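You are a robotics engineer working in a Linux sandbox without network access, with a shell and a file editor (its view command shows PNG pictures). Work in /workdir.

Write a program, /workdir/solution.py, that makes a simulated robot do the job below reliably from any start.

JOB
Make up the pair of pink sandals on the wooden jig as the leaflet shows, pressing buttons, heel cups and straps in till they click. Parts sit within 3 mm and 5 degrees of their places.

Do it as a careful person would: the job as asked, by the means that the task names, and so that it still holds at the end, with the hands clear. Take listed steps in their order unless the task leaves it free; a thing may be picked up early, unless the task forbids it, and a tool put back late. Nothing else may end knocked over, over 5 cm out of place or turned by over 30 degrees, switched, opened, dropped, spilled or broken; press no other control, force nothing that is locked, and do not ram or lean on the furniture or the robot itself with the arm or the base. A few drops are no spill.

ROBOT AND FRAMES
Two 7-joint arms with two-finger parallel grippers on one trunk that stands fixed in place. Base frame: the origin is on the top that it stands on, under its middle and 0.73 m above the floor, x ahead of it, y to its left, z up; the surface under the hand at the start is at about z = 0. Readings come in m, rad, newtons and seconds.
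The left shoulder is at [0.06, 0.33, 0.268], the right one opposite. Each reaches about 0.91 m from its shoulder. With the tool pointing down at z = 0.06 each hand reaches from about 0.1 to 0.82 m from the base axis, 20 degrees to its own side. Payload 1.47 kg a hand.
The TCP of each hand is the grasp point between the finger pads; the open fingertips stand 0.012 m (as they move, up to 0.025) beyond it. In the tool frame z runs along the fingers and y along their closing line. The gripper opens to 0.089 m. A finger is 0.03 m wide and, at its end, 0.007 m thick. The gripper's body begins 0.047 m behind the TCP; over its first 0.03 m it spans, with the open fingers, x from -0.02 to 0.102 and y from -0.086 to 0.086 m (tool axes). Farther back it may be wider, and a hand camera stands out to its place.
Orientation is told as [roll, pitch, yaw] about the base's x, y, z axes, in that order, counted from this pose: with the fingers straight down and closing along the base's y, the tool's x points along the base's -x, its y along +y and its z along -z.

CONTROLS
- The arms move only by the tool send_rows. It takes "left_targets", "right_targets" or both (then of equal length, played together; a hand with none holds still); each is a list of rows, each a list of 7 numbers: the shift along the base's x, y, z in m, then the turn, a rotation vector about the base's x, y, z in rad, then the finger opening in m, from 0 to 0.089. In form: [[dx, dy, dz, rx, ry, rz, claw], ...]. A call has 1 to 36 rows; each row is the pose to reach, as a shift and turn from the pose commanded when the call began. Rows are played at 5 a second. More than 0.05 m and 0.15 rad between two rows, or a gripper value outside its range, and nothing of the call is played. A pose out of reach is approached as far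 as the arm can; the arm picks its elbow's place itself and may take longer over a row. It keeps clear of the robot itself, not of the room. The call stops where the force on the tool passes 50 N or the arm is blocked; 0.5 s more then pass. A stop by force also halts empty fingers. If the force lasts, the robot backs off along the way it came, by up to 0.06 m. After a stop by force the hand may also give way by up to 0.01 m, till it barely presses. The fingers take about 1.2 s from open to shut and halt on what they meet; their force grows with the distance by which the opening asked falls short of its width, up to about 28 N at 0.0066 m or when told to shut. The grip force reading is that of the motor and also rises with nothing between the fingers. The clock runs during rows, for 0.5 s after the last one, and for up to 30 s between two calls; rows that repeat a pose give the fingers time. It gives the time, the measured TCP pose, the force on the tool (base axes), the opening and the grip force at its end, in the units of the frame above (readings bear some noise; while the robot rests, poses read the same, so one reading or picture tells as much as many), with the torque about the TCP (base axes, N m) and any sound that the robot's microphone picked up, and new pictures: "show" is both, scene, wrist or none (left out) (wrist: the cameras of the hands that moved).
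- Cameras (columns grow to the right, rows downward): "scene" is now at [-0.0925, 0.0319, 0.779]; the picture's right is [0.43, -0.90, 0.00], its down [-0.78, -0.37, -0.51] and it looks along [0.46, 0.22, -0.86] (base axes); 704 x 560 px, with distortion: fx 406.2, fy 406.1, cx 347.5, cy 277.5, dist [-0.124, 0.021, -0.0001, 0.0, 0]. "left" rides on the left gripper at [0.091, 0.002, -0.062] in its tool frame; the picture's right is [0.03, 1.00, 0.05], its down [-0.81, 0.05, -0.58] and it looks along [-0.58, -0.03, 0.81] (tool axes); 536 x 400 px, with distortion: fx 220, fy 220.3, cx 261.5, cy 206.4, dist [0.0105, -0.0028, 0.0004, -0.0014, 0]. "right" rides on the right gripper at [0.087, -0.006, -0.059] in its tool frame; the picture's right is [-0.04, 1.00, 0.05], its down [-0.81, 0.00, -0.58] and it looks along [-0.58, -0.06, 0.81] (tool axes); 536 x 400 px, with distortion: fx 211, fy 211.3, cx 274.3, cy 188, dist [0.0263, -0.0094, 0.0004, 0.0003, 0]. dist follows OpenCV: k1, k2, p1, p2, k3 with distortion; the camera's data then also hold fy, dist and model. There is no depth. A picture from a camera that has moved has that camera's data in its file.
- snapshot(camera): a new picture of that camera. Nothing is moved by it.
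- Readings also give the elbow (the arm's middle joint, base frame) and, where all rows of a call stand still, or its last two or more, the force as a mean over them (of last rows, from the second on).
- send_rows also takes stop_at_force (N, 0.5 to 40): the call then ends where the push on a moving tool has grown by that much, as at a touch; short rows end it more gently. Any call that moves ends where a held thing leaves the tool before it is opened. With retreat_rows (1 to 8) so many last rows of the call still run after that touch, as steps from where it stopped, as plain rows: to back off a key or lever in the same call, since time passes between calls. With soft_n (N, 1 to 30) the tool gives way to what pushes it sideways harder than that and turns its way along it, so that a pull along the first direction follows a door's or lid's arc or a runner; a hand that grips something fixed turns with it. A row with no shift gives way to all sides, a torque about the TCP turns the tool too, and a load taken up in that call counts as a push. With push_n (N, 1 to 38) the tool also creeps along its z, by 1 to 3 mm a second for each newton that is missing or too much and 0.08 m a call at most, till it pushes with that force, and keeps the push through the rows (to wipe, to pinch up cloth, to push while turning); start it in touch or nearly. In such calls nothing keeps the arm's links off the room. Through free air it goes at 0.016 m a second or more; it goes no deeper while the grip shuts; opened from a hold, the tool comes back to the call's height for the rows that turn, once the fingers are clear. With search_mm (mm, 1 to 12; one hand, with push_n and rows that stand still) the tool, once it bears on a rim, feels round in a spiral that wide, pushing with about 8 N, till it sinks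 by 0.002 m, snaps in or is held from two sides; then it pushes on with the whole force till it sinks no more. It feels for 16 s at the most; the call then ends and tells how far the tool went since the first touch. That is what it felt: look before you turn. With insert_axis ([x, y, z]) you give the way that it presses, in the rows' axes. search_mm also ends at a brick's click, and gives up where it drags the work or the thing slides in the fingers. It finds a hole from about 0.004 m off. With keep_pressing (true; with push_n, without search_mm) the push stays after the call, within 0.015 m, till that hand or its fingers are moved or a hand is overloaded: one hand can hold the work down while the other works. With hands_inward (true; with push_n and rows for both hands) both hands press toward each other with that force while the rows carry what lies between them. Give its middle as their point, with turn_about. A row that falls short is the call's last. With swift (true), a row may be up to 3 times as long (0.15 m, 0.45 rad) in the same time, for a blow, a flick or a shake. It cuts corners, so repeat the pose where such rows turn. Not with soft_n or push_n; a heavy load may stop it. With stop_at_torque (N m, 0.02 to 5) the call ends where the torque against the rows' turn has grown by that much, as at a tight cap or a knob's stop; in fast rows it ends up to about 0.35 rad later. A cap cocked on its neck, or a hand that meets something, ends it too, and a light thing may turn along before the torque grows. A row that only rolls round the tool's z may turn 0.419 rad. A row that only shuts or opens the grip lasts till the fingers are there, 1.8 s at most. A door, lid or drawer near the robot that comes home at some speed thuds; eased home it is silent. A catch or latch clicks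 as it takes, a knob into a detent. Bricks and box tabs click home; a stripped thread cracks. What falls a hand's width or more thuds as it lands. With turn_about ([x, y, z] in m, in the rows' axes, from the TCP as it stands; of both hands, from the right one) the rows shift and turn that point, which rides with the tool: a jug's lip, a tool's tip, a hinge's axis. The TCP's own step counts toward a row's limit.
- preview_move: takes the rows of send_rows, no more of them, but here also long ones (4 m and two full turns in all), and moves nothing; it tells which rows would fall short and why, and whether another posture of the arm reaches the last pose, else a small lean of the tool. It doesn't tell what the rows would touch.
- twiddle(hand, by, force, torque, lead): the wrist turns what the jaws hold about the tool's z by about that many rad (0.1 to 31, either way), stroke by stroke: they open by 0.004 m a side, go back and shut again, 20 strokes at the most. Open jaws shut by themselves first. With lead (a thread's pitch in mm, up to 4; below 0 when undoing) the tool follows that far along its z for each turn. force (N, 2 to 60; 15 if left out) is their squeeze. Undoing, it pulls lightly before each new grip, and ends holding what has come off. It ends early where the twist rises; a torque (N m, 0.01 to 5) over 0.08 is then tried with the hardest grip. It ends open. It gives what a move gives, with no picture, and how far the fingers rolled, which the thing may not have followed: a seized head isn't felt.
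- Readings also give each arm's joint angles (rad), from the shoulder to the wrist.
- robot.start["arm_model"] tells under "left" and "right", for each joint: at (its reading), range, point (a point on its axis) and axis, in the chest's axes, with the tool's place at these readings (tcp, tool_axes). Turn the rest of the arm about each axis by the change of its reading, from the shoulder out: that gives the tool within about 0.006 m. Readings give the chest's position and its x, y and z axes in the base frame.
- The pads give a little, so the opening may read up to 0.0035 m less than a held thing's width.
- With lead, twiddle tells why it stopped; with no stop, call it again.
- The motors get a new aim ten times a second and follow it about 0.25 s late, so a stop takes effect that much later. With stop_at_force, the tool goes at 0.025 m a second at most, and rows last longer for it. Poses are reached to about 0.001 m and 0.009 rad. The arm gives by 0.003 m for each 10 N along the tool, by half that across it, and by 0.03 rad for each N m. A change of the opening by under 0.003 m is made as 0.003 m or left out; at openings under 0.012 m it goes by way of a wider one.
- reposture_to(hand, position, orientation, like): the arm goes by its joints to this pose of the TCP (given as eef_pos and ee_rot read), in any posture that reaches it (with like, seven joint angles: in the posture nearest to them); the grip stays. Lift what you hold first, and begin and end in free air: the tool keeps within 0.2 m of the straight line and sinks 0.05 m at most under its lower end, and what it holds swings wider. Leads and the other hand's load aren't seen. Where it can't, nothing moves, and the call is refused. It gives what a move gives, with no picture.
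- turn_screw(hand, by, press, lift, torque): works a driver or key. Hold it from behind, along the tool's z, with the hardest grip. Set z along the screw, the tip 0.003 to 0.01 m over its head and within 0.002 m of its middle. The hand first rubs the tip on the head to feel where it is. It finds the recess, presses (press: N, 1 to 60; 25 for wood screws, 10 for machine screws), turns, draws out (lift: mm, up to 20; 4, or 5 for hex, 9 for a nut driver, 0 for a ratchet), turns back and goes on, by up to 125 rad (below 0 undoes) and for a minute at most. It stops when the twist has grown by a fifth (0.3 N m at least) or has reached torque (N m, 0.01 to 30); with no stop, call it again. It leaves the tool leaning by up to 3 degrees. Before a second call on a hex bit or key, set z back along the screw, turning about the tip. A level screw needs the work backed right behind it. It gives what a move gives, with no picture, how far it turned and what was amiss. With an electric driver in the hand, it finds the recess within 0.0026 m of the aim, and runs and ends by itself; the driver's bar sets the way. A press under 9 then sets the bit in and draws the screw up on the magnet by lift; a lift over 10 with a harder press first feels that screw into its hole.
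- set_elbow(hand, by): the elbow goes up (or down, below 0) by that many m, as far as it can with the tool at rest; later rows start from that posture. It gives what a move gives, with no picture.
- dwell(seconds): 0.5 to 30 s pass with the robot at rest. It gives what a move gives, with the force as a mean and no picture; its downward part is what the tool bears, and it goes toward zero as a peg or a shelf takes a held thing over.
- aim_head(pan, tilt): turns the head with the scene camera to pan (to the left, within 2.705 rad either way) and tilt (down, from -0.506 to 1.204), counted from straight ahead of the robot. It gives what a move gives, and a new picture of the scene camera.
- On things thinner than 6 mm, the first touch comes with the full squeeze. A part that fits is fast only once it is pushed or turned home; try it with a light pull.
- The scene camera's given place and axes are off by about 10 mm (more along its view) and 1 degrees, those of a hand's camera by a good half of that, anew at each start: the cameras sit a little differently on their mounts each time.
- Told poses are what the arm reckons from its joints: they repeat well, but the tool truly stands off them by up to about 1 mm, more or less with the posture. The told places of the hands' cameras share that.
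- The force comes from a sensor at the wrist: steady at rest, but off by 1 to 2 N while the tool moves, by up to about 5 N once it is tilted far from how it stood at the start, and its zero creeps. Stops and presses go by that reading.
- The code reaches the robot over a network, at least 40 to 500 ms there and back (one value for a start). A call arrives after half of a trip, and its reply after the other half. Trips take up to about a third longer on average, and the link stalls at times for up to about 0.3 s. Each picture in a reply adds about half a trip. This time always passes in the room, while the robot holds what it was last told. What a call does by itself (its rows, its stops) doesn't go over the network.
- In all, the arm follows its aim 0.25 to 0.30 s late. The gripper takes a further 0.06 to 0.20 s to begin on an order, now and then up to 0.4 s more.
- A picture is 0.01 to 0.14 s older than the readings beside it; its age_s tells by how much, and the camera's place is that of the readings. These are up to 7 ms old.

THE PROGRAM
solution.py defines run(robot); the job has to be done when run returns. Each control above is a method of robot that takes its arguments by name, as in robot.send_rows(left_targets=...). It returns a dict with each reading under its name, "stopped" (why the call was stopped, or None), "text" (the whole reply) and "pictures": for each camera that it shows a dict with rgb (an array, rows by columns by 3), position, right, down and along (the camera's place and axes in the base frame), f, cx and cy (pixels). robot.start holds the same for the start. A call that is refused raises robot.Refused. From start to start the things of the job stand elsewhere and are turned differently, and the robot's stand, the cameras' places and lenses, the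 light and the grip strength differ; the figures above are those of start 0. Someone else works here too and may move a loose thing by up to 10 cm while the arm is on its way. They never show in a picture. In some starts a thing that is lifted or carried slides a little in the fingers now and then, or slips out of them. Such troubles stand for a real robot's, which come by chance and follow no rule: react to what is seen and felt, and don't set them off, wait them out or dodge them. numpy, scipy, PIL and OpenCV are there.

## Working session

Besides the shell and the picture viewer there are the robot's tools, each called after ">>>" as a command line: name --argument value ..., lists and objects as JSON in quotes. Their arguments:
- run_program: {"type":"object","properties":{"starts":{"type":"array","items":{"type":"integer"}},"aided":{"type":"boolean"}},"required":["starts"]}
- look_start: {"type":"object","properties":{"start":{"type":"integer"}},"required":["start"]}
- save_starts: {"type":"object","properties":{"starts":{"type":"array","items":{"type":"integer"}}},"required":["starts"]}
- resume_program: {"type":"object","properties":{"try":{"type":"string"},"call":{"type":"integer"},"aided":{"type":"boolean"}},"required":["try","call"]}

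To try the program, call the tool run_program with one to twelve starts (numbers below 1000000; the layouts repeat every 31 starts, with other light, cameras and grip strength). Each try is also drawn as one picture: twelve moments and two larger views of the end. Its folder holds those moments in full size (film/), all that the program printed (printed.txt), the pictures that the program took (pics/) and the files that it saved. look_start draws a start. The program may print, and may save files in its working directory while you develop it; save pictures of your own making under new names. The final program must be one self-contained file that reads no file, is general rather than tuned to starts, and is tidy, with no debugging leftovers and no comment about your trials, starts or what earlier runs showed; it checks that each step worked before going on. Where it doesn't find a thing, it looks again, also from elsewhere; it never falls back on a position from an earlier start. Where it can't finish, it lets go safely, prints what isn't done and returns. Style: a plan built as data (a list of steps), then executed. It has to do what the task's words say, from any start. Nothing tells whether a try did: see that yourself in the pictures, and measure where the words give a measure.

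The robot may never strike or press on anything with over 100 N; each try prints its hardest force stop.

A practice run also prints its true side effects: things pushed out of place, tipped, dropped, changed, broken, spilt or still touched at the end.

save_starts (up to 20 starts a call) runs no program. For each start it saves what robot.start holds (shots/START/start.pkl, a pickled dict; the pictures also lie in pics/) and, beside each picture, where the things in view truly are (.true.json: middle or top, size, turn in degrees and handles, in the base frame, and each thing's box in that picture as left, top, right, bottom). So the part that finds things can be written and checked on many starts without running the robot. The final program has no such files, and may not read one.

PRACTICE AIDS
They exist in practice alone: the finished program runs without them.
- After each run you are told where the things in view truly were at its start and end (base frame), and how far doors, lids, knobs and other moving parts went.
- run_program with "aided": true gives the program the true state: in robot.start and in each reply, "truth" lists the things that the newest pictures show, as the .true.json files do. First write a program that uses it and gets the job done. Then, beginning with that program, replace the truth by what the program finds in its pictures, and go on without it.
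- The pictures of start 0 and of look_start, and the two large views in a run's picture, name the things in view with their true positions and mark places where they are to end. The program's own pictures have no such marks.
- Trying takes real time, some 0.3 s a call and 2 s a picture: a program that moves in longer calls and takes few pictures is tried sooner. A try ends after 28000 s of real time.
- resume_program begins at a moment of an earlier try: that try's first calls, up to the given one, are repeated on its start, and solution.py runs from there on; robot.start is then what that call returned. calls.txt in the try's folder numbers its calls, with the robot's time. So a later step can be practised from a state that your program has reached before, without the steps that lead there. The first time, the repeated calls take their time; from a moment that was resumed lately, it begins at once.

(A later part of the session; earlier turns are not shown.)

```bash
cd /workdir && cat src/70_work.py
```

```text
# ---------------------------------------------------------------- getting about and looking

# Places of a hand from which the whole bench is seen: bearing from the arm's stand (degrees), distance
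# from it (m), the hand's turn against that bearing and its lean (degrees).
LOOKOUTS = {"right": [(50, .38, 320, 15), (15, .32, 250, 30), (20, .34, 170, 25), (30, .38, 100, 30), (25, .3, 35, 15)],
            "left": [(45, .4, 325, 10), (15, .42, 320, 20), (-20, .42, 290, 5), (20, .42, 220, 30),
                     (45, .36, 160, 25), (35, .4, 100, 20), (30, .36, 40, 15)]}
CRUISING_HEIGHT = 0.32
SQUEEZES = {"outsole": 11 * MM, "footbed": 6 * MM}  # these soles are soft: a harder grip would narrow their holes
# First guesses of how far a part has slid between the fingers, in mm along the tool's x and z.
SLIDES = (0, 0), (6, 0), (-6, 0), (12, 0), (-12, 0), (0, 5), (0, -5), (0, -10)


def cheapest_path(costs, first, last):
    """The cheapest chain of neighbouring cells from one cell of an array to another."""
    cells = np.argwhere(np.ones_like(costs))
    a, b = KDTree(cells).query_pairs(1.8, output_type="ndarray").T
    steps = norm(cells[a] - cells[b], axis=1) * (costs.flat[a] + costs.flat[b])
    first, *path = (np.ravel_multi_index(cell, costs.shape) for cell in (first, last))
    before = sparse.csgraph.dijkstra(sparse.csr_matrix((steps, (a, b)), (costs.size,) * 2), False, first, True)[1]
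    while path[-1] != first:
        path.append(before[path[-1]])
    return tuple(cells[path[::-1]].T)


class Hold:
    """A part in the fingers; grip is the tool's pose in the part's frame."""

    def __init__(self, arm, part, width):
        self.arm, self.part, self.width = arm, part, width
        self.origin, self.losses, self.soft = part.pose, arm.losses, part.kind in SQUEEZES and width > 0.01
        self.grip = self.anchor = inv(part.pose) @ arm.pose

    @property
    def kept(self):
        """Whether the fingers, as far as they can feel, still hold the part."""
        filled = self.soft or max(self.width - 5 * MM, 1.2 * MM) < self.arm.opening < self.width + 3 * MM
        return filled and self.arm.squeeze > 0.6 and self.arm.losses == self.losses

    def measure(self, view):
        """Finds in the hand's picture how the part sits in the fingers, where it may have slid."""
        def fit(grip, x, z, slack):
            guess = view.tool @ frame((x * MM, 0, z * MM)) @ inv(grip)
            return Fit([view], part.shape, guess, scale, (*slack, 0.02 * (part.kind != "button"), 0),
                       screens=[apply(view.tool, view.hand.points)[view.hand.faces]], axes=view.tool[:3, :3])

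        part = self.part
        if not self.kept:
            raise Setback(f"the {part.kind} has left the fingers")
        free, view.free = view.free, view.filled  # the part shows in front of the fingers, too
        scale = part.scale * (1 - self.soft * (1 - self.arm.opening / self.width) * self.anchor[:3, 1] ** 2)
        steady = fit(self.anchor, 0, 0, (.0007, .001, .0004, .01, .015))
        slid = max((fit(self.grip, *slide, (.003, .001, .002, .02, .08)) for slide in SLIDES), key=lambda f: f.score)
        skins = np.array([apply(pose, part.shape.skin * scale) for pose in (steady.pose, slid.pose)])
        pixels, way = (np.median(norm(after - before, axis=1)) for before, after in (view.project(skins), skins / MM))
        note("held", part.kind, steady.score, slid.score, gap(inv(view.tool) @ steady.pose, inv(self.anchor)) * 1000)
        if slid.score > max(steady.score + 0.12, FAINT) and pixels > 1.5 + 0.4 * way:  # not just along the line of sight
            note("! slid", part.kind, steady.score, slid.score, gap(inv(view.tool) @ slid.pose, inv(self.anchor)) * 1000)
            self.anchor, steady = inv(slid.pose) @ view.tool, slid
        self.grip, part.pose = inv(steady.pose) @ view.tool, steady.pose
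        view.free = free * ~cover(view, [part])

    def overhang(self, relief, pose):
        """How far over this pose the part has to stay for the hand to keep off what lies under it."""
        fingers, body = (apply(pose @ self.grip, points) for points in hand_points(self.width))
        return max(relief.sunk(fingers, SNUG), relief.sunk(body, SNUG) + 4 * MM)


class Scout:
    """Takes the hands safely about the bench, and finds things on it."""

    def __init__(self, robot):
        self.robot, self.arms = robot, [Arm(robot, name) for name in ("left", "right")]
        self.bench = self.hold = self.busy = None
        self.surveys = 0

    def route(self, arm, curve):
        """Legs along a curve of poses, drawn in and lifted as the things on the bench demand; or None."""
        if self.bench is None:
            curve[:, 2, 3] = curve[:, 2, 3].clip(CRUISING_HEIGHT - 0.01)
            return [curve]
        part, points = None, np.vstack(hand_points(max(arm.opening - 2 * PLAY, 0)))
        if self.hold:
            part = self.hold.part
            points = np.vstack([points, apply(inv(self.hold.grip), part.shape.skin[::5] * part.scale)])
        pulls, lifts = np.arange(-6, 16) * 0.016, np.arange(20) * 0.016
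        poses = np.tile(curve[:, None, None], (1, len(pulls), len(lifts), 1, 1))
        inward = unit((arm.shoulder - poses[..., :3, 3] + 0.1 * poses[..., :3, 2]) * (1, 1, 0))
        poses[..., :3, 3] += inward * pulls[:, None, None] + Z * lifts[:, None]
        swept = points @ poses[:, :, 0, :3, :3].swapaxes(2, 3) + poses[:, :, :1, :3, 3]
        relief = Relief(self.bench, part)
        snug, near, wide = (relief.sunk(swept, margin)[..., None] - lifts for margin in MARGINS)
        first, last = (0, 6, 0), (len(curve) - 1, 6, 0)
        struck = snug > np.clip(max(snug[first], snug[last]), 0, 0.03) + 2 * MM
        costs = np.interp(wide, (-0.035, -0.012, 0.02), (1, 4, 12)) + np.interp(near, (-0.008, 0, 0.1), (0, 100, 900))
        costs += np.interp(arm.intrusion(swept), (-0.05, -0.008, 0.01), (0, 3, 200))[..., None]
        costs += (4 * arm.strain(poses)).clip(0, 300) + 5000 * struck
        if self.hold:
            costs += 15 * self.bench.hazards[*np.moveaxis(self.bench.grid.cells(poses[..., :3, 3]), -1, 0)]
        path = cheapest_path(costs, first, last)
        if struck[path][np.argmin(struck[path]):].any():
            return None
        return np.split(poses[path], np.flatnonzero(wide[path][:-1] > -0.015) + 1)

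    def follow(self, arm, goal, joints):
        """Takes a route to the goal that the arm can follow; tells whether there was one."""
        for _ in range(8 * (joints is not None)):
            arm.raise_elbow()
            routes = (self.route(arm, curve) for curve in arm.curves(goal, joints))
            routes = (legs for legs in routes if legs and (flipped(joints) or not arm.would_flip(legs)))
            if not (legs := next((legs for legs in routes if arm.can_follow(*legs)), None)):
                break
            note("route", np.vstack(legs)[:, 2, 3].max(), self.hold and self.hold.part.kind, arm.sag(arm.joints))
            if arm.cruise(legs, 0.03 if self.hold else 0.045):
                return flipped(joints) or not flipped(arm.joints)
        return False

    def travel(self, arm, goal):
        """Brings a hand to the goal; where that takes another posture, the arm changes it high over the bench."""
        joints = arm.posture(goal)
        if joints is None:
            raise Setback(f"a pose is beyond the {arm.name} arm's reach")
        if not self.follow(arm, goal, joints):
            here, there = (arm.aloft(pose, CRUISING_HEIGHT + 0.02) for pose in (arm.pose, goal))
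            posture = arm.solve(there, joints)
            if posture is None or not self.follow(arm, here, arm.solve(here, arm.joints)):
                raise Setback(f"the {arm.name} arm finds no way up")
            arm.swing(there, posture)
            if not self.follow(arm, goal, joints):
                raise Setback(f"the {arm.name} arm finds no way down")

    def park(self, arm):
        """Takes a hand up and aside, but no farther from the jig than the other hand needs."""
        side = np.sign(arm.shoulder[1])
        aside = 0.75 - side * (arm.shoulder - self.bench.jig.middle)[1] if self.bench else 0
        roll = (bearing(-arm.pose[:3, 0]) - bearing(arm.pose[:3, 3] - arm.shoulder)) / DEG % 360
        heading = side * np.interp(aside, (0, 0.26), (0, 45))
        self.travel(arm, arm.lookout(heading, 0.36, np.clip(roll, 50, 310), 0, CRUISING_HEIGHT))

    def go(self, arm, goal, claw=None):
        """Brings a hand to the goal, with the other out of the way; fingers close before the way and open after it."""
        if self.busy is not arm:
            self.park(self.arms[arm is self.arms[0]])
            self.busy = arm
        if claw is not None and claw < arm.claw:
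            arm.move(claw=claw)
        self.travel(arm, goal)
        if claw is not None and claw > arm.claw:
            arm.move(claw=claw)

    def look_at(self, place, distance, count):
        """Pictures of a place from different sides."""
        relief, hand, options, views = Relief(self.bench), np.vstack(hand_points(WIDE_OPEN)), [], []
        for arm, yaw, lean in itertools.product(self.arms, np.arange(0, 360, 30) * DEG, np.array([35, 15, -10]) * DEG):
            tool = arm.facing(place, distance, yaw, lean)
            eye = apply(tool, arm.mount[:3, 3])
            clear = relief.sunk(apply(tool, hand), WIDE) < -0.02 and arm.intrusion(apply(tool, hand)) < -0.04
            if clear and arm.strain(tool) < 0.55 and relief.sunk(np.linspace(eye, place, 30)[:20], NEAR) < 0:
                options.append((arm, tool, unit(eye - place)))
        while options and len(views) < count:
            efforts = [arm.strain(tool) + 0.3 * norm(gap(tool, arm.pose)) + 0.7 * (arm is not self.busy) + tool[2, 2]
                       for arm, tool, _ in options]
            arm, tool, side = options.pop(np.argmin(efforts))
            try:
                self.go(arm, tool)
            except Setback:
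                continue
            arm.move(claw=WIDE_OPEN)
            views.append(arm.look())
            options = [option for option in options if option[2] @ side < np.cos(30 * DEG)]
        return views

    def survey(self):
        """Looks over the whole bench, calibrates the cameras and takes stock."""
        views, aside = [], (0, 12, -12)[self.surveys % 3]
        self.surveys += 1
        for arm in self.arms[::-1]:
            for heading, *rest in LOOKOUTS[arm.name]:
                self.go(arm, arm.lookout(heading + aside, *rest, CRUISING_HEIGHT))
                arm.move(claw=WIDE_OPEN)
                views.append(arm.look())
        self.take_in(views)
        places = [part.middle for part in self.bench.parts if part.kind in UPPERS or part.score < 0.65]
        places = np.array(places + [self.bench.jig.middle])
        while len(places):
            near = norm(places - places[places[:, 1].argmax()], axis=1) < 0.16
            views += self.look_at(places[near].mean(0), 0.23, 2)
            places = places[~near]
        self.take_in(views)

    def take_in(self, views):
        spots = calibrate(self.arms, views)
        fitted = [part for part in self.bench.parts if part.seat] if self.bench else []
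        bench = Bench(self.bench.jig if fitted else find_jig(views, *WORK_AREA, spots), fitted)
        bench.take_stock(views, *(np.clip(bench.jig.middle[:2] + reach, *WORK_AREA) for reach in (-0.7, 0.7)))
        bench.chart(views, self.arms)
        self.bench = bench
        note("stock", bench.table, bench.scale * 175, bench.missing, [(p.kind, round(p.score, 2)) for p in bench.parts if p.score < .6])

    def seek(self, part):
        """Looks for a part that isn't where it was thought to be, first around that place."""
        if part in self.bench.parts:
            self.bench.parts.remove(part)
        place, views = np.r_[part.middle[:2], self.bench.table + 0.015], []
        for distance, reach in ((0.22, 0.2), (0.34, 0.4)):
            views += self.look_at(place, distance, 3)
            if len(views) > 1:
                self.bench.take_stock(views, place[:2] - reach, place[:2] + reach)
            if (part.kind, part.side) not in self.bench.missing:
                return


# ---------------------------------------------------------------- the work

Seat = namedtuple("Seat", "kind sandal base place")  # the place is in mm, in the frame of the base

# How high over its seat, in mm, each kind of part first meets it.
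LEADS = {"outsole": PIN_HEIGHT, "midsole": 28, "footbed": 15.3, "button": 6.5, **dict.fromkeys(UPPERS, TAB_DEPTH)}
# The offsets, in mm, at which a part is offered to its seat till it goes in.
FEELERS = (0, 0), (-1, 0), (1, 0), (0, -1), (0, 1), (-2.2, 0), (2.2, 0)
# How each snapping part is pressed: the fingers' opening and the spot between their tips, in mm.
PRESSES = {"button": (0, (0, 0, 9.7)), "heel cup": (34, (13, 0, 31.8)),
           **{kind: (0, (0, 0, strap["top"])) for kind, strap in STRAPS.items()}}


class Maker(Scout):
    """Fits the parts."""

    def __init__(self, robot):
        super().__init__(robot)
        self.mishaps, self.strays, self.offers, self.silences = [], [], Counter(), Counter()

    def astray(self, part, news):
        """A setback after which the part has to be looked for."""
        self.strays.append(part)
        return Setback(f"the {part.kind} {news}")

    def base(self, seat):
        return next(part for part in self.bench.parts + [self.bench.jig]
                    if part.kind == seat.base and part.side in (0, seat.sandal))

    def pose_of(self, seat):
        return self.base(seat).pose @ frame(np.multiply(seat.place, (1, seat.sandal, 1)) * MM * self.bench.scale)

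    def misfit(self, part, seat):
        """How far a part's farthest point is off the seat; sideways, where the jig leaves play, it counts half."""
        points = part.shape.solid * part.scale
        return min(norm((apply(pose, points) - apply(self.pose_of(seat), points)) * (.5, .5, 1), axis=1).max()
                   for pose in twins(part, part.pose, 15))

    def choose(self, seat):
        """A loose part for the seat: one that lies on the jig, or else the one farthest toward its side."""
        for last in (False, True):
            loose = [part for part in self.bench.parts
                     if part.kind == seat.kind and part.side in (0, seat.sandal) and not part.seat]
            if loose:
                return max(loose, key=lambda part: (self.bench.on_jig(part), part.middle[1] * seat.sandal))
            if not last:
                self.survey()
        raise Setback(f"no loose {seat.kind} is to be seen")

    def place(self, seat):
        """Brings a part onto its seat."""
        part = self.choose(seat)
        for _ in range(5):
            if self.misfit(part, seat) < 3 * MM:
                part.seat = seat
                return
            planner = Planner(self.bench, self.arms, part, self.mishaps)
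            transfer = planner.transfer(self.pose_of(seat))
            failures = sum(norm(tool[:3, 3] - part.middle) < 0.08 for _, tool in self.mishaps)
            if (not transfer or failures % 4 == 3) and (stroke := planner.stroke()):
                self.slide(part, stroke)
                raise self.astray(part, "had to be pushed into the open")
            if not transfer:
                raise self.astray(part, "leaves no room for a grip")
            note("transfer", part.kind, transfer.arm.name, transfer.final, transfer.cost, part.middle, transfer.target[:3, 3], transfer.width,
                 np.arccos(-(transfer.pose @ transfer.grip)[2, 2]) / DEG, np.arccos(-(transfer.target @ transfer.grip)[2, 2] * .9999999) / DEG)
            self.mishaps.append((transfer.arm, transfer.pose @ transfer.grip))
            self.pick(part, transfer)
            self.mishaps.pop()
            if transfer.final:
                self.insert(seat, inv(self.pose_of(seat)) @ transfer.target)
                return
            self.set_down(transfer.target)
        raise Setback(f"the {part.kind} didn't come to lie as needed")

    def verify(self, arm, part, least, slack=1):
        """Checks in a new picture that the part is about where it is thought to be, and measures it."""
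        if not self.bench.confirm([arm.look()], part, least, slack):
            raise self.astray(part, "wasn't where it was expected")

    def hover(self, arm, tool, width, part):
        """Checks the part from over a pose, with the fingers as far out of the picture as there is room for."""
        relief, goal = Relief(self.bench), raised(tool, HOVER)
        for claw in np.linspace(width + 0.03 if width > 0.021 else WIDE_OPEN, width + 2 * PLAY, 5).clip(0, WIDE_OPEN):
            hand = apply(goal, np.vstack(hand_points(claw)))
            if relief.sunk(hand, NEAR) < 0 and arm.intrusion(hand) < -0.025:
                break
        self.go(arm, goal, claw)
        self.verify(arm, part, LIKELY)

    def slide(self, part, stroke):
        """Pushes the part gently over the bench with the closed fingers."""
        arm, first, last, _ = stroke
        self.mishaps.append((arm, first))
        self.hover(arm, first, 0, part)
        arm.move(claw=0)
        arm.move(first, last, pace=0.005, stop_at_force=5)
        note("! stroke", first[:3, 3], last[:3, 3], arm.pose[:3, 3], first[2, 2], arm.force)
        part.pose = nudged(part.pose, gap(arm.pose, first) * (.5, .5, 0, 0, 0, 0))
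        arm.move(nudged(arm.pose, 0.1 * gap(first, arm.pose)), raised(arm.pose, HOVER), pace=0.01)

    def pick(self, part, transfer):
        arm, part.pose = transfer.arm, transfer.pose
        self.hover(arm, part.pose @ transfer.grip, transfer.width, part)
        arm.move(claw=transfer.width + 2 * PLAY)
        if not arm.can_follow(tool := part.pose @ transfer.grip):
            raise Setback(f"the {arm.name} arm can't get down to the {part.kind}")
        arm.move(raised(tool, HOVER), raised(tool, 0.02), pace=0.02)
        arm.move(tool, pace=0.005, stop_at_force=6)
        note("down", gap(arm.pose, tool) * 1000, arm.force)
        if norm(gap(arm.pose, tool)[:3]) > 3 * MM:
            raise self.astray(part, "or something beside it stopped the fingers")
        arm.move(claw=transfer.width - SQUEEZES.get(part.kind, 8 * MM))
        arm.move()
        note("grip", transfer.width * 1000, arm.opening * 1000, arm.force)
        self.hold = Hold(arm, part, transfer.width)
        if not self.hold.kept:
            raise Setback(f"the fingers didn't close on the {part.kind}")
        self.carry(raised(arm.pose, 0.012), pace=0.006)
        self.carry(raised(tool, 0.035))
        self.hold.measure(arm.look())

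    def carry(self, *legs, pace=0.015):
        if not self.hold.arm.move(*legs, pace=pace):
            raise Setback(self.hold.arm.stopped)

    def release(self):
        """Opens the fingers, lifts them off and notes where the part was left."""
        hold, arm, self.hold = self.hold, self.hold.arm, None
        hold.part.pose = arm.pose @ inv(hold.grip)
        arm.move(arm.pose)
        arm.move(claw=hold.width + 2 * PLAY)
        arm.move(raised(arm.pose, 0.012), raised(arm.pose, 0.05), pace=0.012, rest=1)

    def set_down(self, pose):
        """Puts the held part down on the bare top in this pose."""
        hold, arm = self.hold, self.hold.arm
        self.go(arm, raised(pose @ hold.grip, 0.035))
        hold.measure(arm.look())
        tool, lowest = pose @ hold.grip, max(hold.overhang(Relief(self.bench, hold.part), pose), -2 * MM)
        self.carry(raised(tool, lowest + 0.009))
        arm.move(raised(tool, lowest), pace=0.0015, stop_at_force=3)
        note("set", lowest * 1000, gap(arm.pose, tool) * 1000, arm.force)
        self.release()
        hold.part.pose = pose
        self.verify(arm, hold.part, LIKELY)

    def over(self, seat, twist, height, aside=(0, 0)):
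        """The tool's pose that holds the part over the seat; twist is the part's pose against the seat's own."""
        return raised(self.pose_of(seat) @ frame(np.r_[aside, 0] * MM) @ twist @ self.hold.grip, height)

    def sight(self, seat, twist):
        """Measures the seat past the held part; a sole hides it, so it is looked at from both sides."""
        hold, arm, base, views = self.hold, self.hold.arm, self.base(seat), []
        asides = [self.over(seat, twist, 0.06, (0, 80 * side * seat.sandal)) for side in SIDES]
        for tool in asides if seat.kind in SOLES else [self.over(seat, twist, 0.033)]:
            if arm.posture(tool) is not None:
                self.go(arm, tool)
                views.append(arm.look())
                hold.measure(views[-1])
        bare = base.seat and not any(part.seat and self.base(part.seat) is base for part in self.bench.parts)
        if not self.bench.confirm(views, base, FAINT, 0.4) and bare:
            raise self.astray(base, "isn't to be seen on its seat")

    def offer(self, seat, twist, aside):
        """Lowers the held part toward the seat, a little aside of it; tells whether it went in."""
        hold, arm, part = self.hold, self.hold.arm, self.hold.part
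        lead, sole = LEADS[part.kind] * MM * part.scale, part.kind in SOLES
        start = self.over(seat, twist, lead + 0.004)
        self.carry(at_height(start, max(arm.pose[2, 3], start[2, 3])), start)
        hold.measure(view := arm.look())
        if not sole:
            self.bench.confirm([view], self.base(seat), LIKELY, 0.2)
        lowest = max(-MM if sole else 1.5 * MM, hold.overhang(Relief(self.bench, part), self.pose_of(seat) @ twist))
        if lowest > lead - 3.5 * MM:
            raise Setback(f"the {part.kind} has slid too deep between the fingers")
        arm.settle(nudged(self.over(seat, twist, lead + 0.0025, aside), arm.yielding(-Z)))
        feet, height = np.array([(x * MM * sole, 0, 0) for x, _ in DOWELS]), lead
        for _ in range(3):
            way = self.over(seat, twist, lowest)[2, 3] - arm.pose[2, 3]
            through = arm.move(arm.shifted(Z * way), pace=0.002, stop_at_force=4 if hold.soft else 7)
            if sole:
                hold.measure(arm.look())
            before, height = height, apply(inv(self.pose_of(seat)) @ arm.pose @ inv(hold.grip), feet)[:, 2].max()
            note("push", part.kind, lowest * 1000, height * 1000, gap(arm.pose, self.over(seat, twist, 0))[:3] * 1000, arm.force)
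            if through or not lowest + 2.2 * MM < height < before - MM:
                break
        return height < max(lowest + 2.2 * MM, lead - 6 * MM) or not hold.kept

    def insert(self, seat, twist):
        """Sets the held part on the seat, and checks it there."""
        arm, part, clicks = self.hold.arm, self.hold.part, self.hold.arm.clicks
        self.sight(seat, twist)
        for number in range(len(FEELERS)):
            self.offers[seat] += number > 0
            aside = FEELERS[self.offers[seat] % len(FEELERS) if number else 0]
            if self.offer(seat, twist, aside) or arm.clicks > clicks:
                break
            note("! miss", part.kind, aside)
        else:
            raise Setback(f"the {part.kind} didn't go onto its seat")
        self.release()
        part.clicked = arm.clicks > clicks
        if part.kind in SOLES:
            part.pose = nudged(part.pose, gap(self.pose_of(seat), part.pose) * (0, 0, 0, 1, 1, 0))
        self.verify(arm, part, FAINT, 3)
        note("seated", self.misfit(part, seat) * 1000, gap(part.pose, self.pose_of(seat) @ twist) * 1000)
        if self.misfit(part, seat) > (3 if part.kind in SOLES else 4.5) * MM:
            raise self.astray(part, "doesn't sit on its seat")
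        part.seat = seat

    def touching(self, part, spot, opening):
        """An arm and a pose of its tool, as upright as it can reach, with the fingertips on a spot of the part."""
        tools = [pose @ frame(spot, rot(Z * yaw) @ rot(Y * lean * DEG) @ DOWN) @ frame(-Z * fingertip(opening))
                 for pose in twins(part, self.pose_of(part.seat)) for yaw in (0, np.pi) for lean in range(-12, 13, 4)]
        options = list(itertools.product(self.arms, tools))
        efforts = [norm(gap(tool, arm.pose)) + arm.strain(tool) + 2000 * tool[2, 2] for arm, tool in options]
        for arm, tool in (options[number] for number in np.argsort(efforts)):
            if all(arm.posture(raised(tool, height)) is not None for height in (0.015, -0.005)):
                return arm, tool
        raise Setback(f"no hand gets onto the {part.kind}")

    def press(self, seat):
        """Presses the part on the seat with the fingertips, harder and harder, till it clicks."""
        part = self.bench.on(seat)
        opening, spot = (np.multiply(size, MM * part.scale) for size in PRESSES[seat.kind])
        arm, touch = self.touching(part, spot, opening)
        self.go(arm, raised(touch, 0.015), opening)
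        arm.move(rest=2)
        arm.settle(raised(touch, 0.005))
        zero, clicks = arm.force[2], arm.clicks
        arm.dab(arm.shifted(Z * (touch[2, 3] + MM - arm.pose[2, 3]), 34))
        note("dab", arm.clicks - clicks)
        for force in (32, 38, 43):
            if arm.clicks == clicks:
                way = min(touch[2, 3] + MM - arm.pose[2, 3], 0) * (arm.force[2] - zero < 5)
                arm.move(arm.shifted(Z * way, max(force + zero - arm.force[2], 0)), pace=0.007)
                note("press", gap(arm.pose, touch)[:3] * 1000, arm.force - Z * zero)
        self.silences[seat] += arm.clicks == clicks and arm.pose[2, 3] < touch[2, 3] + MM
        part.clicked = arm.clicks > clicks or self.silences[seat] > 2
        if not arm.move(raised(touch, 0.002), raised(touch, 0.02)):
            arm.move(raised(touch, 0.02))
        if not part.clicked:
            raise self.astray(part, "didn't click")
        part.pose = min(twins(part, self.pose_of(seat)), key=lambda pose: norm(pose - part.pose))

    def put_back(self):
        if self.hold and self.hold.kept:
            self.set_down(self.hold.origin)

    def let_go(self):
        """Frees the working hand, with anything that it still holds lowered till it touches."""
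        arm = self.busy
        if self.hold:
            if self.hold.kept:
                arm.move(at_height(arm.pose, self.bench.table + 0.03), pace=0.004, stop_at_force=3)
            self.strays.append(self.hold.part)
            self.release()
        elif arm and arm.pose[2, 3] < 0.07:
            arm.move(raised(arm.pose, 0.05), pace=0.015)

    def seek_strays(self):
        while self.strays:
            self.seek(self.strays.pop())
```

```bash
cd /workdir && cat src/60_plan.py
```

```text
# ---------------------------------------------------------------- choosing grips

# Where a part can be pinched, in mm: the middle between the fingers, their closing line, the width between
# them, the half length and height of the patch that they bear on, and how far aside of it they may be set.
# Only the first pinch of a kind holds it well enough to fit it; the others serve to move or turn it.
Pinch = namedtuple("Pinch", "middle closing width patch asides", defaults=[(0,)])


def sole_pinches(kind, side):
    """Across the waist, the ball or the heel, by the faces at either rim, and by a dowel."""
    half = THICKNESS[kind] / 2
    pinches = [Pinch((x, y * side, half), rot(Z * side * yaw * DEG) @ Y, width, (14, half))
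               for x, y, yaw, width in ((-23, 2.6, 2.7, 54.8), (36, 0, 0, 70.4), (-45, 1.5, 3, 54.3))]
    pinches += [Pinch((-58, 0.9 * side, half), Y, 54.2, (6, half), (-13, -9, 9, 13))]
    pinches += [Pinch((-6, y * side, half), Z, 2 * half, (9, 14)) for y in (21.5, -15)]
    x, y = DOWELS[1]
    return pinches + [Pinch((x, y * side, 23), closing, 6.1, (4, 11)) for closing in (X, Y) if kind == "outsole"]


PINCHES = {key: sole_pinches(*key) for key in itertools.product(SOLES, SIDES)}
ASIDES = 0, -6, 6, -12, 12
PINCHES["button", 0] = [Pinch((0, 0, 4), Y, 23, (4, 4), ASIDES)]
PINCHES["heel cup", 0] = [
    Pinch((10, 0, 11), Y, 45.2, (12, 10), ASIDES),
    *(Pinch((13, CUP_RADIUS * side, 12), Y, 4, (11, 10)) for side in SIDES),
    *(Pinch((3.7, 3.5 * side, 10), rot(Z * side * 43.6 * DEG) @ X, 56, (5, 9)) for side in SIDES)]
PINCHES["buckle strap", 0] = [
    Pinch((0, 0, 6), Y, 45.5, (9.5, 5.5), ASIDES),
    *(Pinch((0, 17 * side, 20), X, 19, (4, 12)) for side in SIDES),
    *(Pinch((0, 20.7 * side, 3), Y, 4.4, (9.5, 7), (-6, 6)) for side in SIDES),
    *(Pinch((0, -6 * side, 18.5), rot(X * side * -31 * DEG) @ Z, 60.7, (5, 6)) for side in SIDES)]
PINCHES["flower strap", 0] = [
    Pinch((0, 0, 5), Y, 61.2, (9.5, 4.5), ASIDES),
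    *(Pinch((0, 26 * side, 12), X, 19, (4, 8)) for side in SIDES),
    *(Pinch((0, 28.5 * side, 1), Y, 4.4, (9.5, 5), (-9, 9)) for side in SIDES),
    Pinch((0, 0, 26.4), Z, 14.3, (15, 9.5))]
CLEARANCE, HOVER = 1.4 * MM, 0.06
TIPS = 0.8 * X, -0.8 * X, 0.95 * Y, -0.95 * Y  # leans from which a sole that is let go falls flat

Transfer = namedtuple("Transfer", "arm pose grip width target final cost")
Stroke = namedtuple("Stroke", "arm first last cost")


def twins(part, pose, fineness=1):
    """The poses in which a part looks as it does in this one."""
    count = {"button": 24 * fineness, **dict.fromkeys(STRAPS, 2)}.get(part.kind, 1)
    first = bearing(pose[2]) if part.kind == "button" else 0
    return [pose @ frame(axes=rot(Z * (first + k * 2 * np.pi / count))) for k in range(count)]


@functools.cache
class Grips:
    """Every way to hold a kind of part: the tool's pose in the part's frame, and what speaks against it."""

    def __init__(self, kind, side, scale):
        rows = [(*row, number == 0) for number, pinch in enumerate(PINCHES[kind, side])
                for row in self.variants(SHAPES[kind, side], scale, pinch, 3.5 if number == 0 else 2)]
        self.poses, self.widths, self.costs, self.firm = map(np.array, zip(*rows))
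        self.costs += (0.5 + 0.7 * (kind not in SOLES)) * ~self.firm + 0.4 * (self.widths < 0.01) * (kind in SOLES)
        hands = {width: hand_points(width) for width in set(self.widths)}
        self.fingers, self.bodies = (np.array([apply(pose, hands[width][k]) for pose, width, *_ in rows])
                                     for k in (0, 1))

    @staticmethod
    def variants(shape, scale, pinch, fineness):
        """The pose, width and cost of the pinch at each angle and depth at which the fingers miss the rest."""
        width, middle = pinch.width * scale, np.array(pinch.middle) * scale
        patch = np.array([(x * pinch.patch[0], 0, z * pinch.patch[1])
                          for x in np.linspace(-1, 1, 9) for z in np.linspace(-1, 1, 9)]) * scale
        coming = X if pinch.closing[2] > 0.5 else Z
        for angle, flip in itertools.product(np.arange(-180, 180, 15) * DEG, (0, np.pi)):
            turn = rot(Y * angle) @ rot(Z * flip)
            axes = np.c_[np.cross(coming, pinch.closing), pinch.closing, -coming] @ turn
            x, _, z = (patch @ turn).T
            across, out, along = ((shape.skin / MM * scale - middle) @ axes).T
            depths = np.arange(z.max() - 2, z.min() + 2, -max(1.2, z.max() / fineness))
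            for depth, aside in itertools.product(depths, pinch.asides):
                share = np.mean(((15.5 - abs(x - aside)).clip(0, 1)) * (depth + 0.5 - z).clip(0, 1))
                sweep = width / 2 + PLAY / MM + np.interp(depth - along, (0, 18, 30, 41), (9, 11, 18, 29))
                front = np.where(abs(out) > width / 2 + 1.2, depth + 1, depth - 55)  # of the fingers, or of the palm
                if share > 0.2 and not ((abs(across - aside) < 16.5) & (along < front) & (abs(out) < sweep)).any():
                    pose = frame((middle + axes @ (aside, 0, depth)) * MM, axes) @ frame(-Z * fingertip(width * MM))
                    yield pose, width * MM, 1 + 1.5 * (1 - share) ** 2 + 0.01 * abs(aside)


class Planner:
    """Finds the safest chain of transfers that brings a part from where it lies to its seat."""

    def __init__(self, bench, arms, part, mishaps):
        self.bench, self.arms, self.part, self.mishaps = bench, arms, part, mishaps
        self.relief, self.grips = Relief(bench, part), Grips(part.kind, part.side, part.scale)

    def hardship(self, tools, bodies):
        """For each arm, what speaks against each of these tool poses; bodies are the points of the hand in them."""
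        cost = 0.4 * np.arccos(-tools[:, 2, 2].clip(-1, 1)) ** 2
        cost += np.interp(self.relief.sunk(bodies, NEAR), (-0.02, -0.006), (0, 0.3), right=np.inf)
        cost += np.interp(self.relief.sunk(bodies, WIDE), (-0.01, 0.02), (0, 0.5))
        return np.array([np.interp(arm.intrusion(bodies + Z * HOVER / 2), (-0.07, -0.011), (0, 0.8), right=np.inf)
                         + cost + arm.strain(tools) + self.distrust(arm, tools) for arm in self.arms])

    def distrust(self, arm, tools):
        """A cost for those tool poses that are close to ones in which the arm has failed."""
        failed = np.reshape([tool for hand, tool in self.mishaps if hand is arm], (-1, 1, 4, 4))
        near = norm((tools - failed)[..., :3, 3], axis=2) < 0.04
        alike = near & ((tools * failed)[..., :3, :3].sum((2, 3)) > 2.85)
        return 0.25 * near.sum(0) + 0.6 * alike.sum(0) ** 2

    def costs(self, pose, bare=False):
        """The cost of each arm and grip with the part at this pose, and how much too low the fingers would be."""
        tools = pose @ self.grips.poses
        costs, low = np.full((len(self.arms), len(tools)), np.inf, np.float32), np.zeros(len(tools), np.float32)
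        chosen = np.flatnonzero(tools[:, 2, 2] < -np.cos(68 * DEG))
        if bare:
            deep = self.bench.table - pose[2, 3] - (self.grips.fingers[chosen] @ pose[2, :3]).min(1)
            close = deep
        else:
            fingers = apply(pose, self.grips.fingers[chosen])
            deep, close = self.relief.sunk(fingers, SNUG), self.relief.sunk(fingers, NEAR)
        low[chosen] = (deep + CLEARANCE).clip(0)
        bodies = apply(pose, self.grips.bodies[chosen]) + Z * low[chosen, None, None]
        costs[:, chosen] = self.hardship(tools[chosen], bodies)
        costs[:, chosen] += np.interp(close - low[chosen], (-CLEARANCE, 0.005), (0, 0.4))
        return costs, low

    def taking(self, pose):
        costs, low = self.costs(pose)
        return costs + np.interp(low, (0, 0.1 * MM, 2 * MM), (0, 0.5, 3), right=np.inf)

    def fitting(self, pose):
        lean = np.arccos(-self.grips.poses[:, 2, 2].clip(-1, 1))
        return self.taking(pose) + np.where(self.grips.firm & (lean < 20 * DEG), 5 * lean, np.inf)

    def stages(self):
        """Poses in which the part could rest on the bare top."""
        poses, shape = [], self.part.shape
        spots = self.relief.free_spots(min(shape.radius + 0.005, 0.05), self.arms, 9)
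        for spot, up, yaw in itertools.product(spots, RESTS[self.part.kind], np.arange(0, 360, 30) * DEG):
            turn = rot(Z * yaw) @ levelling(up)
            foot = np.r_[turn[:2] @ shape.middle, (shape.solid @ turn[2]).min()] * self.part.scale
            skin = apply(pose := frame(spot - foot, turn), shape.skin * self.part.scale)
            if self.relief.sunk(skin, NEAR) < MM and self.arms[0].intrusion(skin) < -0.04:
                poses.append(pose)
        return poses

    def awkwardness(self, arm, tool):
        """What the arm's real posture adds to the cost of a tool pose."""
        joints = arm.posture(tool)
        if joints is None or arm.posture(raised(tool, HOVER)) is None:
            return np.inf
        pivots = arm.chain(joints)[1]
        forearm = np.vstack(np.linspace(pivots[5], pivots[3], 7)[:, None] + 0.05 * np.array([X, Y, Z, -X, -Y, -Z]))
        return (np.interp(self.relief.sunk(forearm, WIDE), (-0.06, -0.015), (0, 0.6), right=np.inf)
                + np.interp(norm(forearm[:, :2], axis=1).min(), (0.04, 0.08), (0.6, 0), np.inf)
                + abs(joints[2]) + 0.1 * abs(joints[4]))

    def cheapest(self, poses, taking, putting, starts, seats):
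        """The first transfer of the cheapest chain from one of the first poses to one of the last; or None."""
        weighed = np.zeros(taking.shape, bool)
        for _ in range(150):
            values = np.r_[np.full(len(poses) - seats, np.inf), np.zeros(seats)].astype(np.float32)
            for _ in range(4):
                onward = putting + values[:, None, None]
                totals = taking + (onward.min(0) + self.grips.costs).astype(np.float32)
                values[starts:-seats] = totals[starts:-seats].min((1, 2), initial=np.inf)
            state = totals[:starts].min((1, 2)).argmin()
            cost, ends = totals[state].min(), []
            if np.isinf(cost):
                break
            while state < len(poses) - seats and len(ends) < 8:
                arm, grip = np.unravel_index(totals[state].argmin(), totals.shape[1:])
                ends += [(state, arm, grip), (onward[:, arm, grip].argmin(), arm, grip)]
                state = ends[-1][0]
            added = 0
            for state, arm, grip in [end for end in ends if not weighed[end]]:
                extra = self.awkwardness(self.arms[arm], poses[state] @ self.grips.poses[grip])
                alike = state, arm, (self.grips.poses * self.grips.poses[grip])[:, :3, :3].sum((1, 2)) > 2.99
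                taking[alike], putting[alike], weighed[alike] = taking[alike] + extra, putting[alike] + extra, True
                added += extra
            if added < 0.25:
                (state, arm, grip), (target, *_) = ends[:2]
                return Transfer(self.arms[arm], poses[state], self.grips.poses[grip], self.grips.widths[grip],
                                poses[target], len(ends) == 2, cost + added)
        return None

    def transfer(self, seat):
        """The next transfer on the way to the seat's pose; or None."""
        starts, seats = twins(self.part, self.part.pose), twins(self.part, seat)
        first, last = [self.taking(pose) for pose in starts], [self.fitting(pose) for pose in seats]
        costs = np.array(first + last, np.float32)
        direct = self.cheapest(starts + seats, costs, costs.copy(), len(starts), len(seats))
        if direct and direct.cost < 2.6:
            return direct
        stages = self.stages()
        staged = [self.costs(pose, bare=self.part.kind not in SOLES) for pose in stages]
        first, last = list(costs[:len(starts)]), list(costs[len(starts):])
        taking = first + [cost + np.where(low > 0, np.inf, 0) for cost, low in staged] + last
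        putting = first + [cost + np.interp(low, (0, 0.014), (0, 3), right=np.inf) for cost, low in staged] + last
        return self.cheapest(starts + stages + seats, np.array(taking, np.float32), np.array(putting, np.float32),
                             len(starts), len(seats)) or direct or self.righting(stages)

    def righting(self, stages):
        """A transfer that leans an overturned sole on its edge, from where it falls onto a stage; or None."""
        leaning, solid = [], self.part.shape.solid * self.part.scale
        for turn in map(rot, TIPS):
            edge = solid[(solid @ turn[2]).argmin()]
            leaning += [stage @ frame(edge - turn @ edge, turn) for stage in stages if stage[2, 2] > 0]
        if self.part.kind not in SOLES or not leaning:
            return None
        poses = [self.part.pose] + stages + leaning
        costs = np.array([self.taking(pose) for pose in poses], np.float32)
        transfer = self.cheapest(poses, costs, costs.copy(), 1, len(leaning))
        return transfer and transfer._replace(final=False)

    def strokes(self, way, length):
        """The strokes of the closed fingers that push the part so far this way, from behind or from its hollow."""
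        part, (fingers, body) = self.part, hand_points(0)
        turns = np.array([rot(Z * heading * DEG) @ rot(Y * lean * DEG) @ rot(Z * roll * DEG) @ DOWN for heading, lean, roll
                          in itertools.product(range(0, 360, 20), (5, 20, 35, 50), range(0, 360, 45))])
        tools = np.array([frame(-turn @ fingers[(fingers @ turn[2]).argmin()], turn) for turn in turns])
        rear = ((part.middle - part.skin) @ way)[abs((part.middle - part.skin) @ np.cross(Z, way)) < 0.025].max()
        for back in (0, rear + 0.01, rear + 0.025):
            start = np.r_[part.middle[:2], part.skin[:, 2].min() + 2 * CLEARANCE] - back * way
            poses = [frame(start + share * (back + length) * way) @ tools for share in (0, 0.5, 1)]
            tips, bodies = ([points @ turns.swapaxes(1, 2) + pose[:, None, :3, 3] for pose in poses]
                            for points in (fingers, body))
            aside = abs((poses[0] @ (0, 0, 0.02, 1))[:, :3] @ np.cross(Z, way) - part.middle @ np.cross(Z, way))
            costs = np.max(list(map(self.hardship, poses, bodies)), 0) + 3 * turns[:, 2, 2] + 40 * aside
            for arm, number in np.argwhere(np.isfinite(costs) & (self.relief.sunk(np.hstack(tips), SNUG) < 0)):
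                yield Stroke(self.arms[arm], poses[0][number], poses[-1][number], costs[arm, number])

    def stroke(self):
        """The best stroke that slides the part to where it is easier to take, however it turns; or None."""
        part, whole, fingers, strokes = self.part, Relief(self.bench), hand_points(0)[0], []
        for heading, length in itertools.product(np.arange(0, 360, 30) * DEG, (0.03, 0.06)):
            way = rot(Z * heading) @ X
            if self.relief.sunk(np.vstack([part.skin + share * length * way for share in (0.5, 1)]), SNUG) < 0.005:
                onward = np.mean([min(self.taking(nudged(part.pose, np.r_[length * way, 0, 0, yaw])).min(), 4)
                                  for yaw in (-0.6, 0, 0.6)])
                strokes += [stroke._replace(cost=stroke.cost + onward) for stroke in self.strokes(way, length)]
        strokes = (stroke for stroke in sorted(strokes, key=lambda stroke: stroke.cost)
                   if whole.sunk(apply(stroke.first, fingers), NEAR) < 0)
        return next((stroke for stroke in itertools.islice(strokes, 200)
                     if max(self.awkwardness(stroke.arm, tool) for tool in (stroke.first, stroke.last)) < 0.8), None)
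```

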